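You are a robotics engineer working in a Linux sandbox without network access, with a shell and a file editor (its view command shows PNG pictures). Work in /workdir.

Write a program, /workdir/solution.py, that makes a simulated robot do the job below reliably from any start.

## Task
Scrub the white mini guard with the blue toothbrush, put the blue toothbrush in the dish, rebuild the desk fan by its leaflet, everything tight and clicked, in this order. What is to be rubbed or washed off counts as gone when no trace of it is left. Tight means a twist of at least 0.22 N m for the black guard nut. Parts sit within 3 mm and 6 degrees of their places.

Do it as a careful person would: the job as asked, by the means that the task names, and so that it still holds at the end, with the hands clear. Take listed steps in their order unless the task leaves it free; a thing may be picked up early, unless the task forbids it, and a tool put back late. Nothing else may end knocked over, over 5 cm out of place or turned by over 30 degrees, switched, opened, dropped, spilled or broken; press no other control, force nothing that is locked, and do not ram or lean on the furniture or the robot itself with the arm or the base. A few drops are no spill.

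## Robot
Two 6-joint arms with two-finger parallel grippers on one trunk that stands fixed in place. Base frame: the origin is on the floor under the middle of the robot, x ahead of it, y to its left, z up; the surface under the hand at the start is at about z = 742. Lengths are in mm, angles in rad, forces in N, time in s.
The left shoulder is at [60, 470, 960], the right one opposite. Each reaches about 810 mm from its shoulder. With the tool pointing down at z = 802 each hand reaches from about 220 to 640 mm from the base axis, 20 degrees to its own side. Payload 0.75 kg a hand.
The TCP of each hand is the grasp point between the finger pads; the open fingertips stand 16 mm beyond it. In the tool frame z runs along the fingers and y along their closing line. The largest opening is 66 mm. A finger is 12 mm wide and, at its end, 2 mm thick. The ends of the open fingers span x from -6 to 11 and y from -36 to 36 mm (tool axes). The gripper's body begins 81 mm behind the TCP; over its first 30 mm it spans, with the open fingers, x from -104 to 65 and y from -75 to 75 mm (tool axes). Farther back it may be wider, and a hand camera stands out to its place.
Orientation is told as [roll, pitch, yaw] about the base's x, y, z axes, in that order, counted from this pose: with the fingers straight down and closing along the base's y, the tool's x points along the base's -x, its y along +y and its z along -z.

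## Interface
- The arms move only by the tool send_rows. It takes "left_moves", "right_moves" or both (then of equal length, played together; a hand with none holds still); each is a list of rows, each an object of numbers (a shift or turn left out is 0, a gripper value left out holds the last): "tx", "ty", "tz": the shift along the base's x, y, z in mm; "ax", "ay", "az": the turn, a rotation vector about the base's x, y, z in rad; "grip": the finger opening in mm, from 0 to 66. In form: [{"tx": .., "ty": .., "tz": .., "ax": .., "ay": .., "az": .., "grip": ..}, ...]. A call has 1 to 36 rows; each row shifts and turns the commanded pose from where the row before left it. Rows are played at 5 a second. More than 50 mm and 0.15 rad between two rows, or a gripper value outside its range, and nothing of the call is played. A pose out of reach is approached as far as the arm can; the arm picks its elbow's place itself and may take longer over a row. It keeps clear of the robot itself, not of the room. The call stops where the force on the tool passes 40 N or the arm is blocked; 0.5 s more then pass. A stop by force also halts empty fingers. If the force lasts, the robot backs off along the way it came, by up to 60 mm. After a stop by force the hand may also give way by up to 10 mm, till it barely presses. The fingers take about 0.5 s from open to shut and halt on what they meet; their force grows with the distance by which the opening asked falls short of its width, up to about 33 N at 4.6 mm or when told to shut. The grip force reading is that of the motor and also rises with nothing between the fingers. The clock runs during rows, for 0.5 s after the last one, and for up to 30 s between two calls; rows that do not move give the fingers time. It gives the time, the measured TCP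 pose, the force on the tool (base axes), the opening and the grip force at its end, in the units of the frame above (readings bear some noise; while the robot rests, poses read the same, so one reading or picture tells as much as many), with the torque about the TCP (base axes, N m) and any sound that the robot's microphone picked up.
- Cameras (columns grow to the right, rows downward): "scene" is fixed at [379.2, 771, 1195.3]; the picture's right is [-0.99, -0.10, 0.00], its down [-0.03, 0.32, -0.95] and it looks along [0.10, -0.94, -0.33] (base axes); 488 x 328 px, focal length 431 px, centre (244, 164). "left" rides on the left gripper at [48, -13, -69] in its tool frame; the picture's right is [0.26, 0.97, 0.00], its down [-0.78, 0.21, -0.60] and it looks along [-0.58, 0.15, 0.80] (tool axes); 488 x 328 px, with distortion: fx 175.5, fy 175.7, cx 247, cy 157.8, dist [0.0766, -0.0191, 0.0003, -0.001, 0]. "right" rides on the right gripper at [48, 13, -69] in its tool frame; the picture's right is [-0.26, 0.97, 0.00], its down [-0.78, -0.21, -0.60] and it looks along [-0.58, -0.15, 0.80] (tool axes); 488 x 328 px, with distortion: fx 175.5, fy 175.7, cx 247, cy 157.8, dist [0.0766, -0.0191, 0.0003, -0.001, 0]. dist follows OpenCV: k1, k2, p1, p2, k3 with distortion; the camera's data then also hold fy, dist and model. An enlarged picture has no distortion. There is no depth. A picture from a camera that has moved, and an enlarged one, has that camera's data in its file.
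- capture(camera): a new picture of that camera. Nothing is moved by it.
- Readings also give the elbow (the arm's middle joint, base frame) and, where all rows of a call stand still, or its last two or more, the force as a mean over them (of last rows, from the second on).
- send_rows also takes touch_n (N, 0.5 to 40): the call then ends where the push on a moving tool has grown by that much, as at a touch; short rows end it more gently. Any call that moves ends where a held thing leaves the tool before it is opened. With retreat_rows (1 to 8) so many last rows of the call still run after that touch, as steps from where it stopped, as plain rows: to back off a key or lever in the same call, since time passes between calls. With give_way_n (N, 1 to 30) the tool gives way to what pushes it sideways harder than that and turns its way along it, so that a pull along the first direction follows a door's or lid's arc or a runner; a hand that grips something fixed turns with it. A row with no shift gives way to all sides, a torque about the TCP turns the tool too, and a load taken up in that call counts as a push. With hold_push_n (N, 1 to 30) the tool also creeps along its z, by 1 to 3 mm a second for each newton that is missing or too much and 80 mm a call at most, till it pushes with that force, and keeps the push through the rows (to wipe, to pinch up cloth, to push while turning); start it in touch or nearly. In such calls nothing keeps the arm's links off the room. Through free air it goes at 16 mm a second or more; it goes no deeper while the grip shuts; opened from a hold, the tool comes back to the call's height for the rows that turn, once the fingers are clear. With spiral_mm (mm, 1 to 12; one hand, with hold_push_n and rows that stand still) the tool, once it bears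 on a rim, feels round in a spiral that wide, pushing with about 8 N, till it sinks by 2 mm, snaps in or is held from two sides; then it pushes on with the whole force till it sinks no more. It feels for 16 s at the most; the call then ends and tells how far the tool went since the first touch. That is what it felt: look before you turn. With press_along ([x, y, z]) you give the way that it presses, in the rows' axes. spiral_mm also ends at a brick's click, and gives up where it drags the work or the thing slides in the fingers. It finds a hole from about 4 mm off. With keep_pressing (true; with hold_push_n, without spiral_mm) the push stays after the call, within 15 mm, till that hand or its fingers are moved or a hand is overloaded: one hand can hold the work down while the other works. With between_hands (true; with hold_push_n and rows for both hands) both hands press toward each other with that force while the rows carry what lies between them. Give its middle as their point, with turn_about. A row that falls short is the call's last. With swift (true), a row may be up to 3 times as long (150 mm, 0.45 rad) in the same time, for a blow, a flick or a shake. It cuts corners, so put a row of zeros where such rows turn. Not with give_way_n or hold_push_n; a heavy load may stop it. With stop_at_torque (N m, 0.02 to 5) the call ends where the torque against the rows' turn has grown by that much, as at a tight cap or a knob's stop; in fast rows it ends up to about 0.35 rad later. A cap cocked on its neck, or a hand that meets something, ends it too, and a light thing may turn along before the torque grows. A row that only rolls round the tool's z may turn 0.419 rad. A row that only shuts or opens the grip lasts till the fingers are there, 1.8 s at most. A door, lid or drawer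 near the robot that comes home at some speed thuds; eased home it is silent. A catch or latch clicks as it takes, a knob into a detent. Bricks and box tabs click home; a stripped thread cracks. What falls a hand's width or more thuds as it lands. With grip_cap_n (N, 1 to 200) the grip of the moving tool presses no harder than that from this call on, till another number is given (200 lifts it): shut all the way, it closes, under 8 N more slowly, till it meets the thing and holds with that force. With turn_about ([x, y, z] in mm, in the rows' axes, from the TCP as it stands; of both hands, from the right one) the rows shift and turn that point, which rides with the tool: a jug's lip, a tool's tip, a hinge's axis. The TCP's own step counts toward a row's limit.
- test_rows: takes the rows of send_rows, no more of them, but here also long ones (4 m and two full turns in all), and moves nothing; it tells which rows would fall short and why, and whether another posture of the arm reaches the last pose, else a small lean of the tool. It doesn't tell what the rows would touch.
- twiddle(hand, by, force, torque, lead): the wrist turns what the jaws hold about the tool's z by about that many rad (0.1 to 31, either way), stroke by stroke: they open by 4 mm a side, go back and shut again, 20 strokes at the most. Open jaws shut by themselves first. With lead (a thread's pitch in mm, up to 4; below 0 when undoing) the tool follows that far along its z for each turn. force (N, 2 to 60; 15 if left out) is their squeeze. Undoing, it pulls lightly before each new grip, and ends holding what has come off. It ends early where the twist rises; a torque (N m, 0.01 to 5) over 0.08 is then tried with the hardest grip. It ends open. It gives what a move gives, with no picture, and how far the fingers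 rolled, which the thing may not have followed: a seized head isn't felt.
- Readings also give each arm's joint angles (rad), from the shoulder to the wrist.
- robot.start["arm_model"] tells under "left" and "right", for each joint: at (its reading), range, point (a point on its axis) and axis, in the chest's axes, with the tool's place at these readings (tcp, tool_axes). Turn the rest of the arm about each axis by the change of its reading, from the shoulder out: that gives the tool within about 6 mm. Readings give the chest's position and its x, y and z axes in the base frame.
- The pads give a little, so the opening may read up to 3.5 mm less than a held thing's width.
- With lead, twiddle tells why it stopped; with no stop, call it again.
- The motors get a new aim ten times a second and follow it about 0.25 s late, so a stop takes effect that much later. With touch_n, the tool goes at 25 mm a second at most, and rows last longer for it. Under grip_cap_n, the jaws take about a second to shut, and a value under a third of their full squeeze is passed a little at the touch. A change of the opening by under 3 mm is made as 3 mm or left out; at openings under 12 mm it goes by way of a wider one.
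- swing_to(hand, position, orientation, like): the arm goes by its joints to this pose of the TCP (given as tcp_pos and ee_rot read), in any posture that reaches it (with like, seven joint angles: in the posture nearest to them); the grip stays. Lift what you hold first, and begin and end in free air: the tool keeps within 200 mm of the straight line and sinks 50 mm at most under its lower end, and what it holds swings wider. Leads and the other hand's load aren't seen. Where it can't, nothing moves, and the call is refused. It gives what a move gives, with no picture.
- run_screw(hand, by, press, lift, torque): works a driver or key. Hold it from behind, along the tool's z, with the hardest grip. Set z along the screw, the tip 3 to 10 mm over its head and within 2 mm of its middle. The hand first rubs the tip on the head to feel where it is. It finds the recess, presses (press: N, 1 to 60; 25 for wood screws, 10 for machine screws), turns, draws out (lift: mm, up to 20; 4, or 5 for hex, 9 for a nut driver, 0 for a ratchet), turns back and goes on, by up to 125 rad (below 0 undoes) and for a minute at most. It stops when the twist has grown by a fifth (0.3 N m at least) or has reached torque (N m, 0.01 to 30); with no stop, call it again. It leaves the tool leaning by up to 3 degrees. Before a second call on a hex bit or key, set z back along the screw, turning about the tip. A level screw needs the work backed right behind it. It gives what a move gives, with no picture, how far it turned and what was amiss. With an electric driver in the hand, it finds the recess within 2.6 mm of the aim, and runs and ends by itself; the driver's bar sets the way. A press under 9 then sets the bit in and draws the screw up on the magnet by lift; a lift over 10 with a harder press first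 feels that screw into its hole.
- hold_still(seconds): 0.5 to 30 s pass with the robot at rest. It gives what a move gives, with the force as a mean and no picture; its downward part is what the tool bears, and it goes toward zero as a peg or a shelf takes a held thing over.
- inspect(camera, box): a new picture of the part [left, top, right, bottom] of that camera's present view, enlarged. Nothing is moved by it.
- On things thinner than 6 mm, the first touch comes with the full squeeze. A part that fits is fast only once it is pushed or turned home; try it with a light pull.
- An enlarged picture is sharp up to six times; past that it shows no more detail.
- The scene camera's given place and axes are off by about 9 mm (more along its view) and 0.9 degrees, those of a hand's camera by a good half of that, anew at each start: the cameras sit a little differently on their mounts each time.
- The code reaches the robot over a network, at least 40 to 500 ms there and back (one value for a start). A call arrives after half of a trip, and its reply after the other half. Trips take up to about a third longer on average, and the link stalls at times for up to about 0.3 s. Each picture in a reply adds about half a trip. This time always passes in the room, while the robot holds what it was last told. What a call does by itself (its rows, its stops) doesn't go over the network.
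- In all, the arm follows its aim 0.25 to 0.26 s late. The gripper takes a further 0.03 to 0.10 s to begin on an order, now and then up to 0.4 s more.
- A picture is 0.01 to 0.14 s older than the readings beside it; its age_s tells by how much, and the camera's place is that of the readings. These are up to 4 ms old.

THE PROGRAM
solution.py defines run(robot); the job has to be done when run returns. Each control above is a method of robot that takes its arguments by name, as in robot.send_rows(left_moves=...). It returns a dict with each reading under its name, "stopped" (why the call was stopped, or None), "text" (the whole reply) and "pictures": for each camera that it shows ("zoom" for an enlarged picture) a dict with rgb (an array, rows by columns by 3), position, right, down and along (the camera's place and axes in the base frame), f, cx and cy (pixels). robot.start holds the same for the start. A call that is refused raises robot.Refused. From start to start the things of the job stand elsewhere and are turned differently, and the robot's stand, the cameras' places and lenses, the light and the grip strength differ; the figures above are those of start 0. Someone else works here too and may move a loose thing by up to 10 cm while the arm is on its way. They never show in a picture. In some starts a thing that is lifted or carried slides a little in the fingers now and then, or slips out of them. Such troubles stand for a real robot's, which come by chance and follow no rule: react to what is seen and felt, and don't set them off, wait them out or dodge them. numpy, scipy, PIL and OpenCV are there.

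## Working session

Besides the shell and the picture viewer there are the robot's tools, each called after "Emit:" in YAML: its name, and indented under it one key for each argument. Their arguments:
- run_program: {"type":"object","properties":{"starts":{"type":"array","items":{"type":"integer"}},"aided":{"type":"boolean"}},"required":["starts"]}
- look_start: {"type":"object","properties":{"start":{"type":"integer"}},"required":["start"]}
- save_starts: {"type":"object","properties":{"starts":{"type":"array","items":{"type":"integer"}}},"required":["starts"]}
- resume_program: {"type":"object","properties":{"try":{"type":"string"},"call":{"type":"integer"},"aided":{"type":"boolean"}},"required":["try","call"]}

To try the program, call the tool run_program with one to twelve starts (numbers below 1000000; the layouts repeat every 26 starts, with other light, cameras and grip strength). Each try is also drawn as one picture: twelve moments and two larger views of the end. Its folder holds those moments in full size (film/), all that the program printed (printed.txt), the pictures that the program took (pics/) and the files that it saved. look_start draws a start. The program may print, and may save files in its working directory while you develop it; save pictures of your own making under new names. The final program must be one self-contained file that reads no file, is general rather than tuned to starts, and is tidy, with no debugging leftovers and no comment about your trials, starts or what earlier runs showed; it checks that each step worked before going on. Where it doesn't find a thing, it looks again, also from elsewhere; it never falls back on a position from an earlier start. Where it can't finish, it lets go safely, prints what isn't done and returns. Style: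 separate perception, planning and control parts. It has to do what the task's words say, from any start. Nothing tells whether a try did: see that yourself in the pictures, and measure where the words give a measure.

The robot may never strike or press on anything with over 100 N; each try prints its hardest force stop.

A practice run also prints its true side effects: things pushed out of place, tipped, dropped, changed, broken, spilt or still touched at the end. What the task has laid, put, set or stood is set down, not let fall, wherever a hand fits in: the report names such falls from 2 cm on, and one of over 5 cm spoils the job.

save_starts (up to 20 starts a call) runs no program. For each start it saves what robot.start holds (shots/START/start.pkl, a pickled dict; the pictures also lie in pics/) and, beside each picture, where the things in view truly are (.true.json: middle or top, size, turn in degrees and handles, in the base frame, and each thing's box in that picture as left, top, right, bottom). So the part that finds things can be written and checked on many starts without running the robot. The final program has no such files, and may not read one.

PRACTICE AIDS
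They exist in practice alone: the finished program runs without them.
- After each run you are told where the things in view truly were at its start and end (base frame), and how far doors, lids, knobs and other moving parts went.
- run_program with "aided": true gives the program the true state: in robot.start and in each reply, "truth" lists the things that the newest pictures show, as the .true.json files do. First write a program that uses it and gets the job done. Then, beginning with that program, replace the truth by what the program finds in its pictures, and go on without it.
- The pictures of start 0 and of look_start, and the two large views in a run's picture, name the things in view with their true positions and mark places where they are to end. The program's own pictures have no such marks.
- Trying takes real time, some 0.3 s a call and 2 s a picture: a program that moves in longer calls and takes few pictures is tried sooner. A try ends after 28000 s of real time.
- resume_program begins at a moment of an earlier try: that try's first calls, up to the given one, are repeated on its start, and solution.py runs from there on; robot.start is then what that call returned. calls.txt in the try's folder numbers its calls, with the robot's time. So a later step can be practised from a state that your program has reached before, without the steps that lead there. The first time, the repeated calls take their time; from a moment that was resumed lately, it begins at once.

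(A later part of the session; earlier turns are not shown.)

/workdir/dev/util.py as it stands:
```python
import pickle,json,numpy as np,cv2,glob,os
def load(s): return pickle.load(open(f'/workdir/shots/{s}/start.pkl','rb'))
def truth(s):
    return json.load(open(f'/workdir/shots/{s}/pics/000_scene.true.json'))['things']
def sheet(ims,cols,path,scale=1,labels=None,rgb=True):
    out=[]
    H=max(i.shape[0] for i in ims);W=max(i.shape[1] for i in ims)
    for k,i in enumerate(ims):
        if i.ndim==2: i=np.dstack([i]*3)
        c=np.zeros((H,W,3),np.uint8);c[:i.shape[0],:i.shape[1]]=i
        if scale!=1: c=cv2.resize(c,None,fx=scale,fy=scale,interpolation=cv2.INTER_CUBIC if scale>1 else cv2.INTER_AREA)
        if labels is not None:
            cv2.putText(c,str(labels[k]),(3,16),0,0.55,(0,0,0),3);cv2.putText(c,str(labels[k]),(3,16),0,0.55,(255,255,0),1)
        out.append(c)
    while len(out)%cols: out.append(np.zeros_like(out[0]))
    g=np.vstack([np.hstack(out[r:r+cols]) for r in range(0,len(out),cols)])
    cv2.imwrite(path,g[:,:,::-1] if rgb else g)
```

Emit:
run_program:
  starts: [1]
  aided: true

```text
start 1: the program ran to its end; ended at 2 s after 14 calls; force stops 0; side effects: none; picture: runs/004_start1/film.png
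truly, at the start (base frame, mm): blue toothbrush middle [470.0, -243.0, 759.0], turned -178.0 degrees; white mini guard middle [409.0, 166.0, 769.0], turned -88.0 degrees; dish top [325.0, -121.0, 746.0], turned -90.0 degrees; teal front guard middle [675.0, -111.0, 765.0], turned -180.0 degrees; black guard nut middle [619.0, 303.0, 749.0], turned -3.0 degrees; yellow impeller middle [641.0, 184.0, 762.0], turned 90.0 degrees; orange rim cap middle [536.0, -181.0, 750.0], turned 6.0 degrees; orange rim cap middle [381.0, 24.0, 750.0], turned 11.0 degrees; dish middle [325.0, -121.0, 748.0], turned -90.0 degrees; brass thumb nut middle [315.0, 350.0, 749.0], turned 90.0 degrees; yellow shaft cap middle [368.0, 351.0, 753.0], turned 90.0 degrees; brush rest middle [441.0, -244.0, 752.0], turned -88.0 degrees; brass thumb nut middle [315.0, 402.0, 749.0], turned 90.0 degrees; front motor shield middle [450.0, 381.0, 756.0], turned -90.0 degrees; white thermal fuse middle [368.0, 406.0, 754.0], turned -90.0 degrees; rotor middle [565.0, 371.0, 820.0], turned 90.0 degrees
truly, at the end (base frame, mm): blue toothbrush middle [470.0, -243.0, 759.0], turned -178.0 degrees; white mini guard middle [409.0, 166.0, 769.0], turned -88.0 degrees; dish top [325.0, -121.0, 746.0], turned -90.0 degrees; teal front guard middle [675.0, -111.0, 765.0], turned -180.0 degrees; black guard nut middle [619.0, 303.0, 749.0], turned -3.0 degrees; yellow impeller middle [641.0, 184.0, 762.0], turned 90.0 degrees; orange rim cap middle [536.0, -181.0, 750.0], turned 6.0 degrees; orange rim cap middle [381.0, 24.0, 750.0], turned 11.0 degrees; dish middle [325.0, -121.0, 748.0], turned -90.0 degrees; brass thumb nut middle [315.0, 350.0, 749.0], turned 90.0 degrees; yellow shaft cap middle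 [368.0, 351.0, 753.0], turned 90.0 degrees; brush rest middle [441.0, -244.0, 752.0], turned -88.0 degrees; brass thumb nut middle [315.0, 402.0, 749.0], turned 90.0 degrees; front motor shield middle [450.0, 381.0, 756.0], turned -90.0 degrees; white thermal fuse middle [368.0, 406.0, 754.0], turned -90.0 degrees; rotor middle [565.0, 371.0, 820.0], turned 90.0 degrees
0.27597784996032715 6.56 times; it has an f, cx and cy of its own {'position': array([ 359.5, -771.7, 1277. ]), 'right': array([ 0.9826, -0.1858,  0.    ]), 'down': array([-0.083 , -0.4387, -0.8948]), 'along': array([ 0.1662,  0.8792, -0.4465]), 'f': 2615.5, 'cx': 7.8, 'cy': 124.6, 'age_s': 0.056, 'rgb': (328, 488, 3)} ['stopped', 'text', '6.56 times; it has an f, cx and cy of its own', 'truth', 'pictures']
brush 0.2633645534515381 4.24 times; it has an f, cx and cy of its own {'position': array([ 359.5, -771.7, 1277. ]), 'right': array([ 0.9826, -0.1858,  0.    ]), 'down': array([-0.083 , -0.4387, -0.8948]), 'along': array([ 0.1662,  0.8792, -0.4465]), 'f': 1691.9, 'cx': 229.1, 'cy': -349.5, 'age_s': 0.053, 'rgb': (328, 488, 3)} ['stopped', 'text', '4.24 times; it has an f, cx and cy of its own', 'truth', 'pictures']
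guardtop 0.348858118057251 2.26 times; it has an f, cx and cy of its own {'position': array([ 276. ,  128.8, 1130.6]), 'right': array([-0.2531,  0.9673,  0.0158]), 'down': array([0.7815, 0.1947, 0.5927]), 'along': array([ 0.5703,  0.1624, -0.8053]), 'f': 396.7, 'cx': 209.5, 'cy': 299.8, 'age_s': 0.027, 'rgb': (327, 488, 3)} ['stopped', 'text', '2.26 times; it has an f, cx and cy of its own', 'truth', 'pictures']
motortop 0.30831384658813477 4.39 times; it has an f, cx and cy of its own {'position': array([ 228.3,  -73.9, 1137.3]), 'right': array([ 0.2524,  0.9675, -0.0139]), 'down': array([ 0.7795, -0.1947,  0.5954]), 'along': array([ 0.5733, -0.1611, -0.8033]), 'f': 769.8, 'cx': 198.2, 'cy': 208.3, 'age_s': 0.025, 'rgb': (327, 488, 3)} ['stopped', 'text', '4.39 times; it has an f, cx and cy of its own', 'truth', 'pictures']
tealtop 0.330402135848999 5.54 times; it has an f, cx and cy of its own {'position': array([ 228.3,  -73.9, 1137.3]), 'right': array([ 0.2524,  0.9675, -0.0139]), 'down': array([ 0.7795, -0.1947,  0.5954]), 'along': array([ 0.5733, -0.1611, -0.8033]), 'f': 973.1, 'cx': 131.6, 'cy': -67.2, 'age_s': 0.045, 'rgb': (327, 488, 3)} ['stopped', 'text', '5.54 times; it has an f, cx and cy of its own', 'truth', 'pictures']
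imptop 0.29685211181640625 5.77 times; it has an f, cx and cy of its own {'position': array([ 276. ,  128.8, 1130.6]), 'right': array([-0.253 ,  0.9673,  0.0159]), 'down': array([0.7815, 0.1947, 0.5927]), 'along': array([ 0.5702,  0.1624, -0.8053]), 'f': 1012.3, 'cx': 212.4, 'cy': -6.0, 'age_s': 0.03, 'rgb': (327, 488, 3)} ['stopped', 'text', '5.77 times; it has an f, cx and cy of its own', 'truth', 'pictures']
```

```bash
cd /workdir; ls runs/004_start1 runs/004_start1/*/; head -c 6000 runs/004_start1/printed.txt; cat runs/004_start1/calls.txt | head -5; cd dev; python3 -c "
from util import *
d='../runs/004_start1/'
sheet([cv2.imread(d+n+'.png') for n in 'leaf leaf1 leaf2 leaf3 leaf4'.split()],3,'../v/a.png',rgb=False,scale=1.25)
sheet([cv2.imread(d+n+'.png') for n in 'motor guard teal imp brush guardtop motortop tealtop imptop'.split()],3,'../v/b.png',rgb=False,scale=1.25)
"
```

```text
runs/004_start1:
brush.png
calls.txt
film
film.png
guard.png
guardtop.png
imp.png
imptop.png
leaf.png
leaf1.png
leaf2.png
leaf3.png
leaf4.png
motor.png
motortop.png
pics
printed.txt
solution.py
teal.png
tealtop.png

runs/004_start1/film/:
00_0s.png
01_0s.png
02_0s.png
03_0s.png
04_0s.png
05_0s.png
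06_2s.png
07_2s.png
08_2s.png
09_2s.png
10_2s.png
11_2s.png

runs/004_start1/pics/:
000_left.json
000_left.png
000_right.json
000_right.png
000_scene.json
000_scene.png
001_zoom.json
001_zoom.png
002_zoom.json
002_zoom.png
003_zoom.json
003_zoom.png
004_zoom.json
004_zoom.png
005_zoom.json
005_zoom.png
006_zoom.json
006_zoom.png
007_zoom.json
007_zoom.png
008_zoom.json
008_zoom.png
009_zoom.json
009_zoom.png
010_zoom.json
010_zoom.png
011_zoom.json
011_zoom.png
012_zoom.json
012_zoom.png
013_zoom.json
013_zoom.png
014_zoom.json
014_zoom.png
[{'name': 'blue toothbrush', 'centre': [470.0, -243.0, 759.0], 'size': [190.0, 12.0, 27.0], 'yaw': -178.0, 'tilt': 180, 'foot_top_z': [745.0, 772.0]}, {'name': 'white mini guard', 'centre': [409.0, 166.0, 769.0], 'size': [212.0, 244.0, 54.0], 'yaw': -88.0, 'tilt': 0, 'foot_top_z': [742.0, 796.0]}, {'name': 'dish', 'top': [325.0, -121.0, 746.0], 'size': [219.0, 54.0], 'yaw': -90.0}, {'name': 'teal front guard', 'centre': [675.0, -111.0, 765.0], 'size': [212.0, 244.0, 47.0], 'yaw': -180.0, 'tilt': 0, 'foot_top_z': [741.0, 788.0]}, {'name': 'black guard nut', 'centre': [619.0, 303.0, 749.0], 'size': [42.0, 42.0, 14.0], 'yaw': -3.0, 'tilt': 0, 'foot_top_z': [742.0, 756.0]}, {'name': 'yellow impeller', 'centre': [641.0, 184.0, 762.0], 'size': [147.0, 148.0, 40.0], 'yaw': 90.0, 'tilt': 0, 'foot_top_z': [742.0, 782.0]}, {'name': 'orange rim cap', 'centre': [536.0, -181.0, 750.0], 'size': [16.0, 16.0, 16.0], 'yaw': 6.0, 'tilt': 0, 'foot_top_z': [742.0, 758.0]}, {'name': 'orange rim cap', 'centre': [381.0, 24.0, 750.0], 'size': [16.0, 16.0, 16.0], 'yaw': 11.0, 'tilt': 0, 'foot_top_z': [742.0, 758.0]}, {'name': 'dish', 'centre': [325.0, -121.0, 748.0], 'size': [225.0, 60.0, 13.0], 'yaw': -90.0, 'tilt': 0, 'foot_top_z': [742.0, 755.0]}, {'name':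 'brass thumb nut', 'centre': [315.0, 350.0, 749.0], 'size': [18.0, 18.0, 14.0], 'yaw': 90.0, 'tilt': 0, 'foot_top_z': [742.0, 756.0]}, {'name': 'yellow shaft cap', 'centre': [368.0, 351.0, 753.0], 'size': [15.0, 15.0, 23.0], 'yaw': 90.0, 'tilt': 0, 'foot_top_z': [742.0, 765.0]}, {'name': 'brush rest', 'centre': [441.0, -244.0, 752.0], 'size': [26.0, 100.0, 20.0], 'yaw': -88.0, 'tilt': 0, 'foot_top_z': [742.0, 762.0]}, {'name': 'brass thumb nut', 'centre': [315.0, 402.0, 749.0], 'size': [18.0, 18.0, 14.0], 'yaw': 90.0, 'tilt': 0, 'foot_top_z': [742.0, 756.0]}, {'name': 'front motor shield', 'centre': [450.0, 381.0, 756.0], 'size': [80.0, 80.0, 29.0], 'yaw': -90.0, 'tilt': 0, 'foot_top_z': [742.0, 771.0]}, {'name': 'white thermal fuse', 'centre': [368.0, 406.0, 754.0], 'size': [14.0, 22.0, 24.0], 'yaw': -90.0, 'tilt': 0, 'foot_top_z': [742.0, 766.0]}, {'name': 'rotor', 'centre': [565.0, 371.0, 820.0], 'size': [45.0, 45.0, 135.0], 'yaw': 90.0, 'tilt': 0, 'foot_top_z': [753.0, 888.0]}]
['Refused', '__class__', '__copy__', '__deepcopy__', '__delattr__', '__dict__', '__dir__', '__doc__', '__eq__', '__firstlineno__', '__format__', '__ge__', '__getattr__', '__getattribute__', '__getstate__', '__gt__', '__hash__', '__init__', '__init_subclass__', '__le__', '__lt__', '__module__', '__ne__', '__new__', '__reduce__', '__reduce_ex__', '__repr__', '__setattr__', '__sizeof__', '__static_attributes__', '__str__', '__subclasshook__', '__weakref__', '_answer', '_n', 'start']
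leaf 0.3632838726043701 1.64 times; it has an f, cx and cy of its own {'position': array([ 359.5, -771.7, 1277. ]), 'right': array([ 0.9826, -0.1858,  0.    ]), 'down': array([-0.083 , -0.4387, -0.8948]), 'along': array([ 0.1662,  0.8792, -0.4465]), 'f': 653.9, 'cx': 87.8, 'cy': 170.6, 'age_s': 0.097, 'rgb': (328, 488, 3)} ['stopped', 'text', '1.64 times; it has an f, cx and cy of its own', 'truth', 'pictures']
leaf1 0.2734203338623047 3.86 times; it has an f, cx and cy of its own {'position': array([ 359.5, -771.7, 1277. ]), 'right': array([ 0.9826, -0.1858,  0.    ]), 'down': array([-0.083 , -0.4387, -0.8948]), 'along': array([ 0.1662,  0.8792, -0.4465]), 'f': 1538.5, 'cx': -300.1, 'cy': 343.4, 'age_s': 0.073, 'rgb': (328, 488, 3)} ['stopped', 'text', '3.86 times; it has an f, cx and cy of its own', 'truth', 'pictures']
leaf2 0.28077173233032227 3.64 times; it has an f, cx and cy of its own {'position': array([ 359.5, -771.7, 1277. ]), 'right': array([ 0.9826, -0.1858,  0.    ]), 'down': array([-0.083 , -0.4387, -0.8948]), 'along': array([ 0.1662,  0.8792, -0.4465]), 'f': 1453.0, 'cx': -401.2, 'cy': 233.2, 'age_s': 0.117, 'rgb': (328, 488, 3)} ['stopped', 'text', '3.64 times; it has an f, cx and cy of its own', 'truth', 'pictures']
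leaf3 0.2548236846923828 3.86 times; it has an f, cx and cy of its own {'position': array([ 359.5, -771.7, 1277. ]), 'right': array([ 0.9826, -0.1858,  0.    ]), 'down': array([-0.083 , -0.4387, -0.8948]), 'along': array([ 0.1662,  0.8792, -0.4465]), 'f': 1538.5, 'cx': -242.2, 'cy': 150.5, 'age_s': 0.103, 'rgb': (328, 488, 3)} ['stopped', 'text', '3.86 times; it has an f, cx and cy of its own', 'truth', 'pictures']
leaf4 0.2640655040740967 3.28 times; it has an f, cx and cy of its own {'position': array([ 359.5, -771.7, 1277. ]), 'right': array([ 0.9826, -0.1858,  0.    ]), 'down': array([-0.083 , -0.4387, -0.8948]), 'along': array([ 0.1662,  0.8792, -0.4465]), 'f': 1307.7, 'cx': -284.1, 'cy': 45.9, 'age_s': 0.09, 'rgb': (328, 488, 3)} ['stopped', 'text', '3.28 times; it has an f, cx and cy of its own', 'truth', 'pictures']
motor 0.324023962020874 3.86 times; it has an f, cx and cy of its own {'position': array([ 359.5, -771.7, 1277. ]), 'right': array([ 0.9826, -0.1858,  0.    ]), 'down': array([-0.083 , -0.4387, -0.8948]), 'along': array([ 0.1662,  0.8792, -0.4465]), 'f': 1538.5, 'cx': 288.4, 'cy': -81.0, 'age_s': 0.086, 'rgb': (328, 488, 3)} ['stopped', 'text', '3.86 times; it has an f, cx and cy of its own', 'truth', 'pictures']
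guard 0.30889892578125 5.14 times; it has an f, cx and cy of its own {'position': array([ 359.5, -771.7, 1277. ]), 'right': array([ 0.9826, -0.1858,  0.    ]), 'down': array([-0.083 , -0.4387, -0.8948]), 'along': array([ 0.1662,  0.8792, -0.4465]), 'f': 2048.1, 'cx': 482.9, 'cy': 94.7, 'age_s': 0.073, 'rgb': (328, 488, 3)} ['stopped', 'text', '5.14 times; it has an f, cx and cy of its own', 'truth', 'pictures']
teal 0.28541016578674316 4.10 times; it has an f, cx and cy of its own {'position': array([ 359.5, -771.7, 1277. ]), 'right': array([ 0.9826, -0.1858,  0.    ]), 'down': array([-0.083 , -0.4387, -0.8948]), 'along': array([ 0.1662,  0.8792, -0.4465]), 'f': 1634.7, 'cx': -108.6, 'cy': -147.6, 'age_s': 0.06, 'rgb': (328, 488, 3)} ['stopped', 1 0.1 s inspect
2 0.2 s inspect
3 0.3 s inspect
4 0.4 s inspect
5 0.5 s inspect
```

View /workdir/v/a.png

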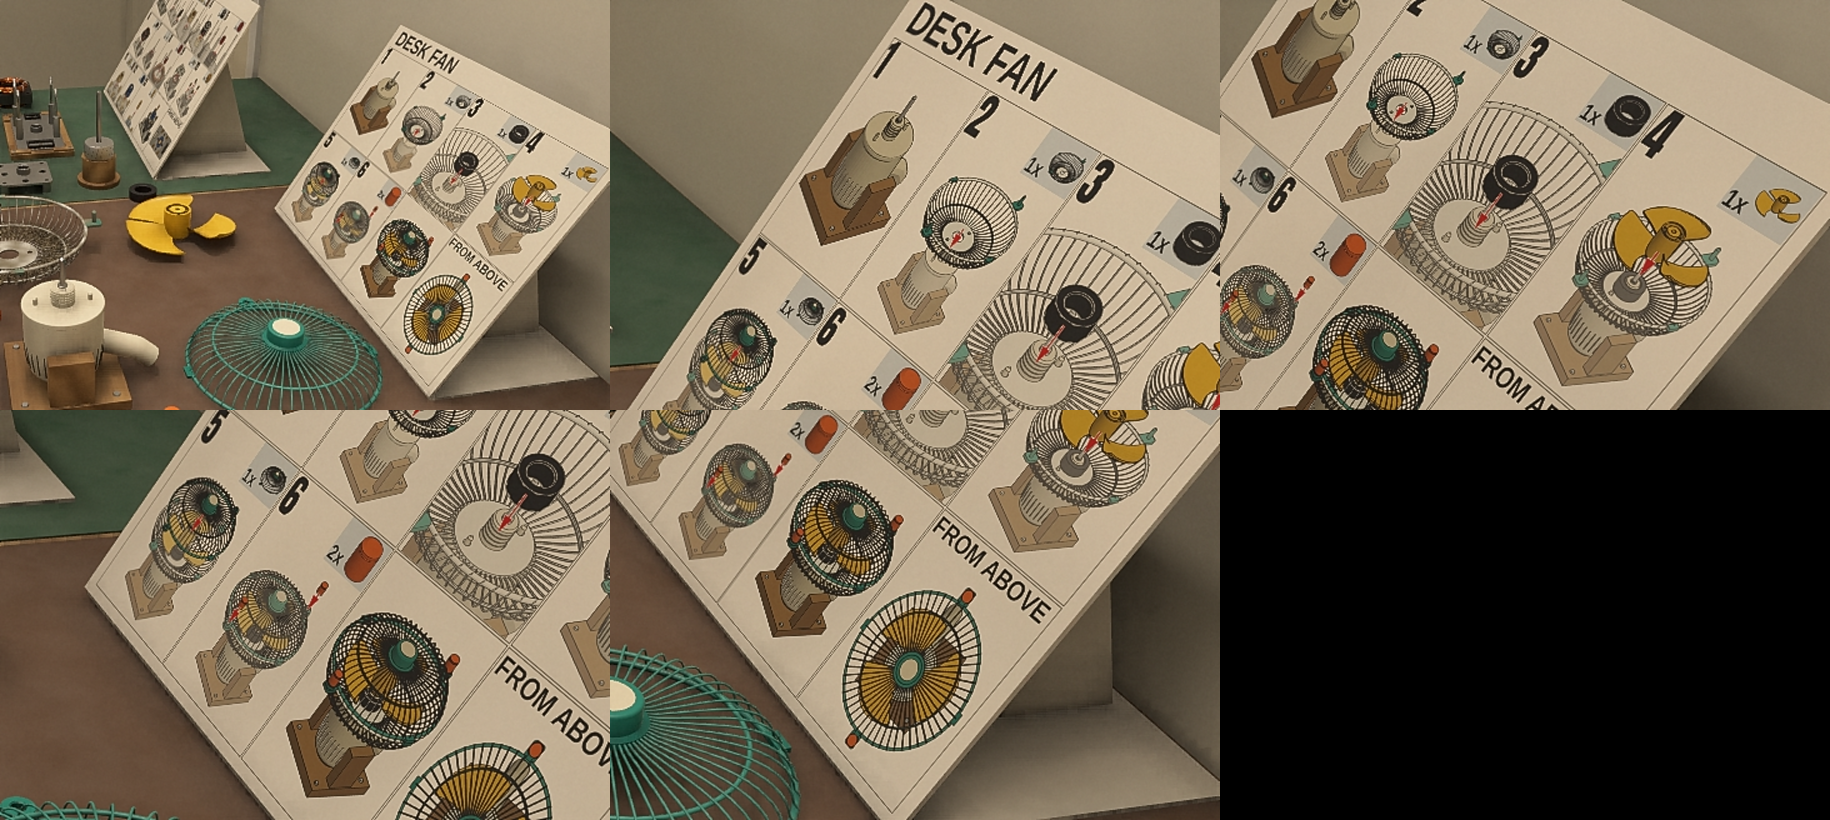

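View /workdir/v/b.png

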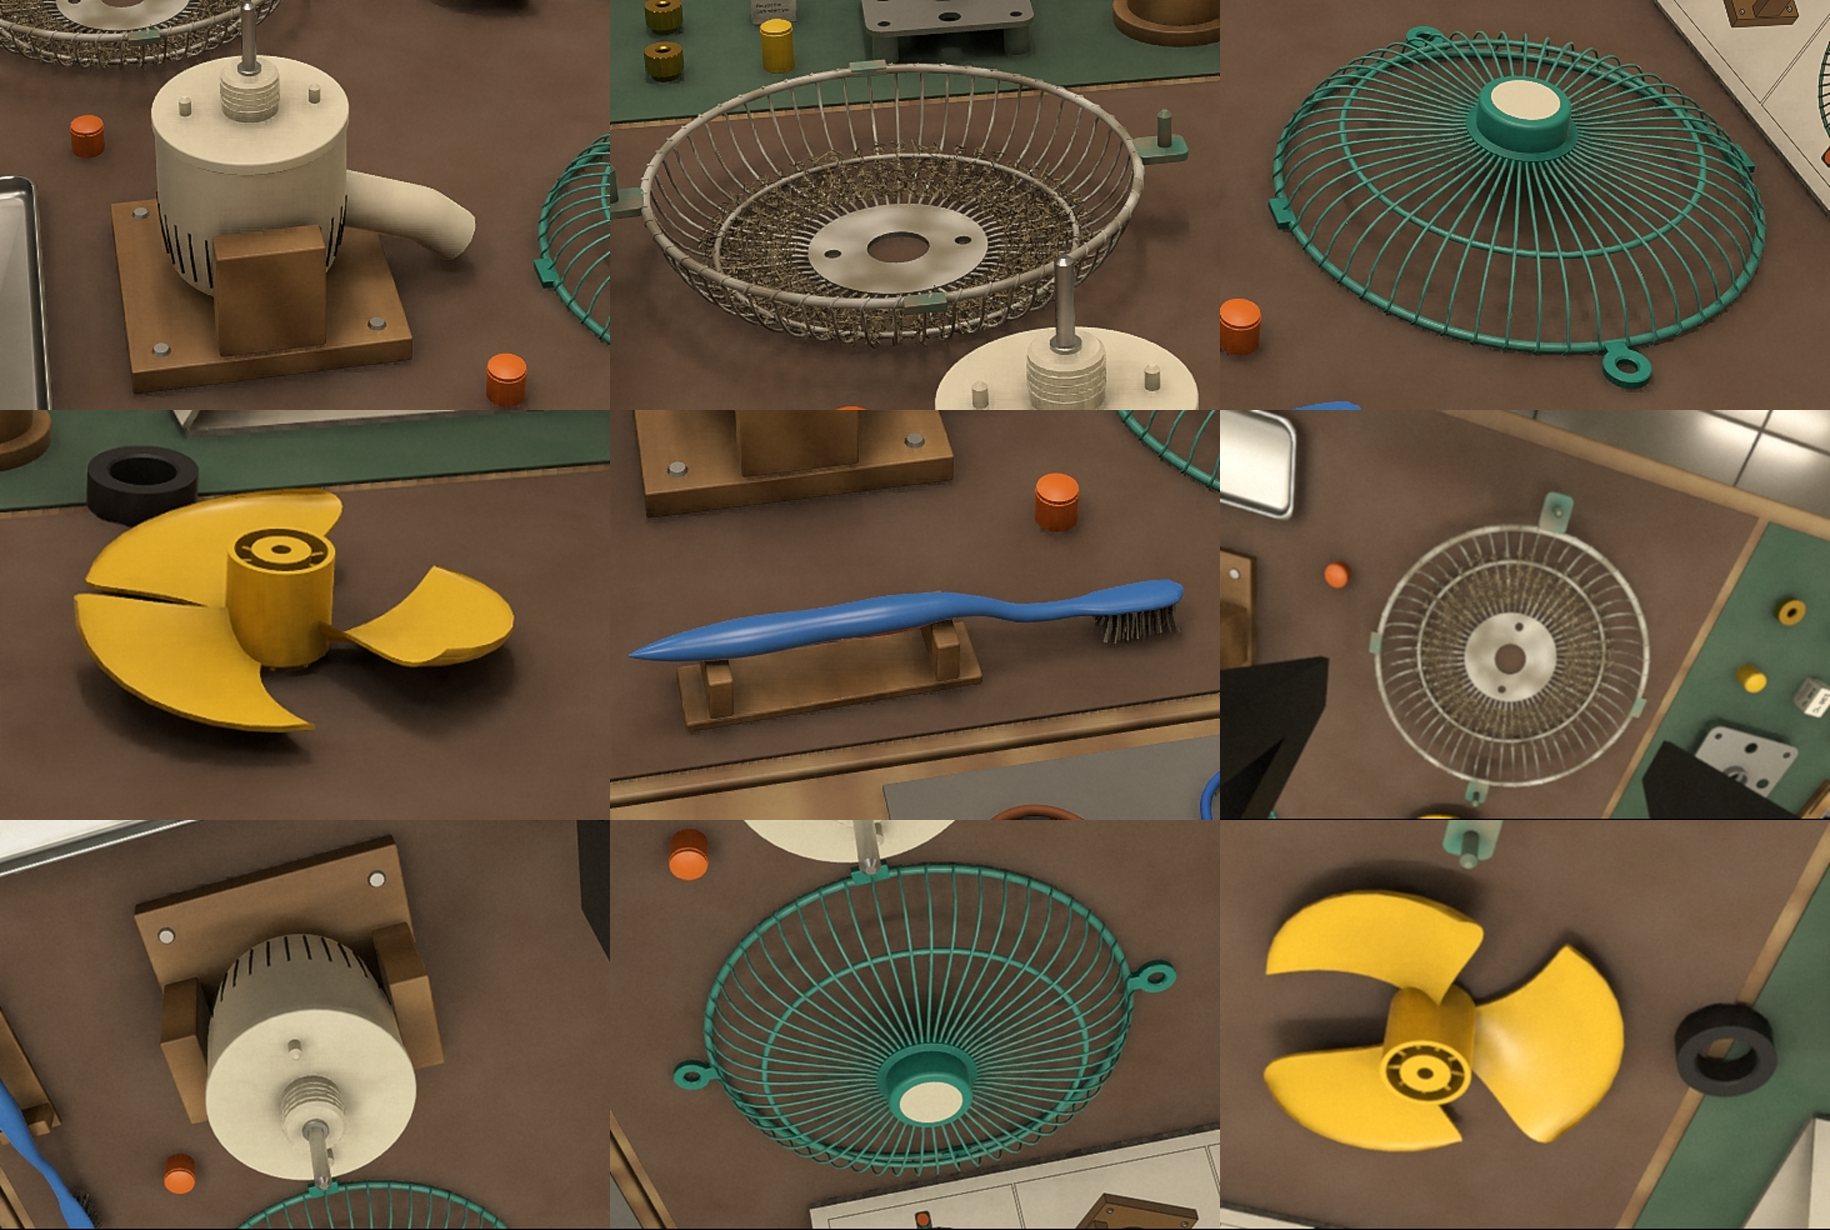

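```bash
cd /workdir; cat > solution.py <<'E'
import numpy as np, cv2, pickle, time, os, sys
def run(robot):
    print(os.getcwd(), os.path.exists('/workdir/dev/util.py'), os.cpu_count())
    f=open('log.txt','w')
    def go(rows,**k):
        t=time.time()
        r=robot.send_rows(right_moves=rows,**k)
        print(rows[0],len(rows),'%.2f'%(time.time()-t),r['time'],r['right_tcp_pos'],r['right_ee_rot'],r['right_ft_force'],r['stopped'],list(r['pictures']),file=f)
        return r
    r=go([{}]); print(r['text'],file=f)
    go([{'tz':-30}]*3)
    go([{}]);go([{}])
    for ax in ('tx','ty','tz'):
        for i in range(8): go([{ax:1}])
        for i in range(10): go([{ax:-1}])
    go([{'tx':30}]*3)
    go([{'tx':-30}]*3)
    r=robot.test_rows(right_moves=[{'tx':300},{'tx':100},{'tx':100}]); print(r,file=f)
    r=robot.capture(camera='right'); print(r['text'],list(r),file=f)
    r=robot.hold_still(seconds=1); print(r['text'],file=f)
    f.close()
E
```

```text
(no output)
```

Emit:
run_program:
  starts: [1]

```text
start 1: the program ran to its end; ended at 50 s after 63 calls; force stops 0; side effects: none; picture: runs/005_start1/film.png
truly, at the start (base frame, mm): blue toothbrush middle [470.0, -243.0, 759.0], turned -178.0 degrees; white mini guard middle [409.0, 166.0, 769.0], turned -88.0 degrees; dish top [325.0, -121.0, 746.0], turned -90.0 degrees; teal front guard middle [675.0, -111.0, 765.0], turned -180.0 degrees; black guard nut middle [619.0, 303.0, 749.0], turned -3.0 degrees; yellow impeller middle [641.0, 184.0, 762.0], turned 90.0 degrees; orange rim cap middle [536.0, -181.0, 750.0], turned 6.0 degrees; orange rim cap middle [381.0, 24.0, 750.0], turned 11.0 degrees; dish middle [325.0, -121.0, 748.0], turned -90.0 degrees; brass thumb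 nut middle [315.0, 350.0, 749.0], turned 90.0 degrees; yellow shaft cap middle [368.0, 351.0, 753.0], turned 90.0 degrees; brush rest middle [441.0, -244.0, 752.0], turned -88.0 degrees; brass thumb nut middle [315.0, 402.0, 749.0], turned 90.0 degrees; front motor shield middle [450.0, 381.0, 756.0], turned -90.0 degrees; white thermal fuse middle [368.0, 406.0, 754.0], turned -90.0 degrees; rotor middle [565.0, 371.0, 820.0], turned 90.0 degrees
truly, at the end (base frame, mm): blue toothbrush middle [470.0, -243.0, 759.0], turned -178.0 degrees; white mini guard middle [409.0, 166.0, 769.0], turned -88.0 degrees; dish top [325.0, -121.0, 746.0], turned -90.0 degrees; teal front guard middle [675.0, -111.0, 765.0], turned -180.0 degrees; black guard nut middle [619.0, 303.0, 749.0], turned -3.0 degrees; yellow impeller middle [641.0, 184.0, 762.0], turned 90.0 degrees; orange rim cap middle [536.0, -181.0, 750.0], turned 6.0 degrees; orange rim cap middle [381.0, 24.0, 750.0], turned 11.0 degrees; dish middle [325.0, -121.0, 748.0], turned -90.0 degrees; brush rest middle [441.0, -244.0, 752.0], turned -88.0 degrees; brass thumb nut middle [315.0, 350.0, 749.0], turned 90.0 degrees; yellow shaft cap middle [368.0, 351.0, 753.0], turned 90.0 degrees; brass thumb nut middle [315.0, 402.0, 749.0], turned 90.0 degrees; front motor shield middle [450.0, 381.0, 756.0], turned -90.0 degrees; white thermal fuse middle [368.0, 406.0, 754.0], turned -90.0 degrees; rotor middle [565.0, 371.0, 820.0], turned 90.0 degrees
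/workdir/runs/005_start1 True 2
```

```bash
cd /workdir; cat runs/005*/log.txt
```

```text
{} 1 0.48 0.8 [275.1, -87.1, 1068.2] [-0.014, 0.005, 0.004] [-1.5, 1.0, -0.3] None []
time: 0.8
left_tcp_pos: [323.5, 143.2, 1062.0]
left_ee_rot: [0.014, 0.009, -0.003]
left_ft_force: [-0.5, -0.1, 0.0]
left_mean force: [0.41, -0.14, 0.31]
left_moment: [-0.02, -0.01, -0.06]
left_gripper_width: 66.0
left_finger_force: 0.0
left_joint angles: [0.894, 0.222, 0.0, 1.278, -0.002, 1.66, 0.89]
left_elbow: [138.1, 374.0, 1240.1]
right_tcp_pos: [275.1, -87.1, 1068.2]
right_ee_rot: [-0.014, 0.005, 0.004]
right_ft_force: [-1.5, 1.0, -0.3]
right_mean force: [-0.09, -0.36, -0.17]
right_moment: [0.01, 0.03, -0.01]
right_gripper_width: 66.0
right_finger_force: 0.1
right_joint angles: [1.059, 0.297, 0.0, 1.147, -0.002, 1.714, 1.054]
right_elbow: [131.0, -344.2, 1230.0]
right joints allow a turn about the tool's z of: [1.92, -4.014]
chest position: [-0.2, -0.1, 960.1]
chest axes: [[1.0, 0.0, 0.0], [0.0, 1.0, 0.0], [0.0, 0.0, 1.0]]
{'tz': -30} 3 0.71 2.0 [274.8, -87.7, 983.7] [-0.007, 0.0, 0.005] [0.2, 1.9, 1.4] None []
{} 1 0.50 2.7 [274.7, -87.9, 982.8] [-0.007, 0.002, 0.005] [0.8, 0.7, 2.0] None []
{} 1 0.47 3.5 [274.7, -88.0, 982.6] [-0.007, 0.002, 0.005] [0.0, 0.4, 0.4] None []
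{'tx': 1} 1 0.48 4.3 [274.7, -87.8, 982.4] [-0.007, 0.0, 0.005] [0.5, 1.2, 1.0] None []
{'tx': 1} 1 0.45 5.1 [274.7, -87.9, 982.3] [-0.007, 0.002, 0.005] [-0.4, -0.5, 0.8] None []
{'tx': 1} 1 0.58 5.9 [275.4, -88.3, 982.0] [-0.007, 0.002, 0.003] [0.7, -0.3, 0.5] None []
{'tx': 1} 1 0.45 6.7 [275.8, -88.3, 980.8] [-0.011, 0.003, 0.003] [-1.0, -1.2, -0.1] None []
{'tx': 1} 1 0.47 7.4 [277.3, -89.0, 980.2] [-0.012, 0.003, 0.003] [-1.3, -2.8, 0.8] None []
{'tx': 1} 1 0.43 8.2 [277.7, -89.2, 980.2] [-0.012, 0.003, 0.003] [-0.6, -1.9, -0.4] None []
{'tx': 1} 1 0.44 9.0 [278.8, -89.5, 979.0] [-0.014, 0.004, 0.004] [-1.3, -3.5, -1.2] None []
{'tx': 1} 1 0.44 9.8 [279.8, -89.3, 979.2] [-0.012, 0.003, 0.003] [-1.4, -3.2, -0.1] None []
{'tx': -1} 1 0.45 10.6 [280.1, -89.3, 979.2] [-0.012, 0.003, 0.003] [0.0, -0.9, 0.0] None []
{'tx': -1} 1 0.54 11.3 [280.1, -89.3, 979.2] [-0.012, 0.003, 0.003] [-0.3, -0.6, -0.3] None []
{'tx': -1} 1 0.44 12.1 [280.1, -89.3, 979.2] [-0.012, 0.003, 0.003] [-0.3, -0.5, 0.1] None []
{'tx': -1} 1 0.44 12.9 [279.4, -89.0, 979.1] [-0.012, 0.003, 0.002] [-0.2, 0.7, 0.3] None []
{'tx': -1} 1 0.45 13.7 [279.1, -88.9, 979.0] [-0.014, 0.003, 0.003] [0.7, -0.1, 0.3] None []
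{'tx': -1} 1 0.45 14.5 [278.2, -88.6, 978.6] [-0.014, 0.003, 0.002] [1.2, 1.3, 1.6] None []
{'tx': -1} 1 0.45 15.3 [277.3, -88.5, 978.3] [-0.016, 0.005, 0.002] [1.1, 1.7, 0.6] None []
{'tx': -1} 1 0.44 16.0 [275.9, -88.1, 977.9] [-0.016, 0.005, 0.002] [1.6, 2.3, 1.5] None []
{'tx': -1} 1 0.56 16.8 [275.2, -88.1, 977.5] [-0.017, 0.007, 0.002] [1.2, 2.6, 1.3] None []
{'tx': -1} 1 0.45 17.6 [274.0, -88.2, 976.4] [-0.019, 0.007, 0.002] [1.8, 3.0, 0.9] None []
{'ty': 1} 1 0.44 18.4 [273.6, -88.1, 976.2] [-0.019, 0.007, 0.002] [0.4, 1.3, -0.2] None []
{'ty': 1} 1 0.46 19.2 [273.3, -87.8, 976.4] [-0.019, 0.007, 0.004] [0.3, -0.8, -0.2] None []
{'ty': 1} 1 0.44 20.0 [272.3, -87.3, 976.5] [-0.019, 0.007, 0.004] [-0.1, -1.1, -0.6] None []
{'ty': 1} 1 0.45 20.8 [272.1, -86.9, 976.4] [-0.019, 0.007, 0.004] [-0.5, -1.7, -1.9] None []
{'ty': 1} 1 0.46 21.6 [272.2, -85.7, 978.0] [-0.014, 0.004, 0.004] [-1.1, -3.3, -1.2] None []
{'ty': 1} 1 0.58 22.4 [272.5, -84.6, 979.0] [-0.014, 0.004, 0.004] [-1.9, -2.9, -0.8] None []
{'ty': 1} 1 0.45 23.1 [272.6, -84.5, 979.1] [-0.012, 0.003, 0.004] [-2.9, -2.5, -1.1] None []
{'ty': 1} 1 0.45 23.9 [271.9, -83.0, 979.2] [-0.012, 0.003, 0.004] [-1.7, -3.6, 0.0] None []
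{'ty': -1} 1 0.46 24.7 [271.9, -82.9, 979.2] [-0.012, 0.003, 0.004] [-1.5, -2.4, -0.5] None []
{'ty': -1} 1 0.53 25.5 [271.9, -82.8, 979.2] [-0.012, 0.003, 0.004] [0.0, -1.4, -0.1] None []
{'ty': -1} 1 0.50 26.3 [271.9, -82.8, 979.2] [-0.012, 0.003, 0.004] [0.2, 0.6, 0.9] None []
{'ty': -1} 1 0.51 27.0 [271.7, -83.1, 978.8] [-0.014, 0.003, 0.003] [0.9, 2.6, 1.7] None []
{'ty': -1} 1 0.55 27.8 [271.6, -83.3, 978.5] [-0.014, 0.003, 0.003] [1.0, 2.6, 1.5] None []
{'ty': -1} 1 0.43 28.6 [271.5, -84.4, 977.0] [-0.017, 0.005, 0.006] [1.0, 2.8, 0.0] None []
{'ty': -1} 1 0.45 29.4 [271.3, -85.3, 975.8] [-0.021, 0.007, 0.005] [1.7, 1.7, 1.4] None []
{'ty': -1} 1 0.46 30.2 [271.4, -86.6, 974.4] [-0.024, 0.009, 0.005] [1.2, 3.5, 0.7] None []
{'ty': -1} 1 0.47 31.0 [271.2, -87.5, 973.5] [-0.026, 0.011, 0.005] [2.0, 3.8, 1.4] None []
{'ty': -1} 1 0.44 31.7 [271.2, -87.7, 973.5] [-0.026, 0.011, 0.004] [1.6, 3.9, 0.8] None []
{'tz': 1} 1 0.45 32.5 [271.3, -87.8, 973.5] [-0.026, 0.011, 0.005] [2.9, 3.7, 0.7] None []
{'tz': 1} 1 0.54 33.3 [271.3, -87.9, 973.6] [-0.026, 0.011, 0.005] [2.6, 2.8, -0.2] None []
{'tz': 1} 1 0.47 34.1 [271.3, -88.0, 973.7] [-0.026, 0.011, 0.005] [0.9, 2.7, -1.0] None []
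{'tz': 1} 1 0.45 34.9 [271.1, -88.5, 974.5] [-0.028, 0.011, 0.005] [2.1, 2.3, -1.6] None []
{'tz': 1} 1 0.45 35.6 [270.9, -89.1, 975.3] [-0.028, 0.011, 0.005] [0.7, 1.4, -1.1] None []
{'tz': 1} 1 0.47 36.4 [270.8, -90.0, 975.4] [-0.031, 0.014, 0.003] [0.0, 0.3, -1.6] None []
{'tz': 1} 1 0.46 37.2 [270.7, -90.1, 975.7] [-0.031, 0.014, 0.003] [-0.2, 0.7, -2.0] None []
{'tz': 1} 1 0.45 38.0 [270.3, -90.5, 976.2] [-0.035, 0.014, 0.004] [0.1, 0.4, -1.9] None []
{'tz': -1} 1 0.56 38.8 [270.7, -90.6, 976.7] [-0.033, 0.014, 0.003] [-0.1, 1.3, -1.7] None []
{'tz': -1} 1 0.48 39.6 [270.7, -90.5, 976.9] [-0.033, 0.014, 0.003] [1.1, 1.8, -0.4] None []
{'tz': -1} 1 0.48 40.4 [270.8, -90.5, 977.1] [-0.031, 0.014, 0.003] [1.2, 2.6, -0.2] None []
{'tz': -1} 1 0.46 41.1 [271.1, -89.5, 977.2] [-0.028, 0.01, 0.004] [2.1, 2.5, -0.3] None []
{'tz': -1} 1 0.53 42.1 [271.4, -89.1, 977.2] [-0.024, 0.009, 0.003] [1.2, 2.7, 0.2] None []
{'tz': -1} 1 0.49 42.9 [271.6, -89.1, 977.2] [-0.022, 0.009, 0.003] [0.3, 3.2, 0.8] None []
{'tz': -1} 1 0.52 43.6 [271.7, -88.9, 976.5] [-0.022, 0.007, 0.003] [1.0, 2.2, 0.9] None []
{'tz': -1} 1 0.64 44.4 [271.6, -89.2, 975.5] [-0.022, 0.007, 0.003] [1.1, 3.0, 0.7] None []
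{'tz': -1} 1 0.51 45.2 [271.9, -88.7, 975.4] [-0.019, 0.007, 0.004] [1.8, 3.0, 0.9] None []
{'tz': -1} 1 0.52 46.0 [271.7, -89.1, 974.9] [-0.021, 0.007, 0.004] [1.9, 2.6, -0.3] None []
{'tx': 30} 3 0.75 47.2 [360.6, -92.6, 976.2] [-0.014, 0.003, -0.002] [-2.1, -4.2, -1.1] None []
{'tx': -30} 3 0.77 48.4 [273.2, -90.0, 971.0] [-0.026, 0.01, 0.005] [2.2, 3.4, 0.5] None []
{'stopped': None, 'text': 'right hand would fall short: row 1, 2, 3 (row 1: the arm is stretched; short by 96.0 mm and 0.0 rad; no clear posture reaches the last pose from here)', 'right hand would fall short': 'row 1, 2, 3 (row 1: the arm is stretched; short by 96.0 mm and 0.0 rad; no clear posture reaches the last pose from here)', 'pictures': {}}
taken ['stopped', 'text', 'taken', 'pictures']
time: 50.2
left_tcp_pos: [322.8, 143.2, 1061.5]
left_ee_rot: [0.015, 0.009, -0.003]
left_ft_force: [-0.2, -0.4, -0.6]
left_mean force: [0.04, -0.13, 0.03]
left_moment: [0.03, -0.02, 0.01]
left_gripper_width: 66.0
left_finger_force: 0.1
left_joint angles: [0.895, 0.22, 0.0, 1.279, -0.003, 1.66, 0.89]
left_elbow: [137.0, 372.9, 1240.0]
right_tcp_pos: [273.0, -90.4, 970.6]
right_ee_rot: [-0.028, 0.011, 0.005]
right_ft_force: [1.3, 4.2, 0.8]
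right_mean force: [2.12, 3.71, 0.14]
right_moment: [-0.07, 0.04, 0.03]
right_gripper_width: 66.0
right_finger_force: 0.1
right_joint angles: [1.061, 0.305, 0.0, 1.461, -0.003, 1.405, 1.056]
right_elbow: [132.2, -342.1, 1228.0]
chest position: [-0.2, -0.1, 960.1]
chest axes: [[1.0, 0.0, 0.0], [0.0, 1.0, 0.0], [0.0, 0.0, 1.0]]
```

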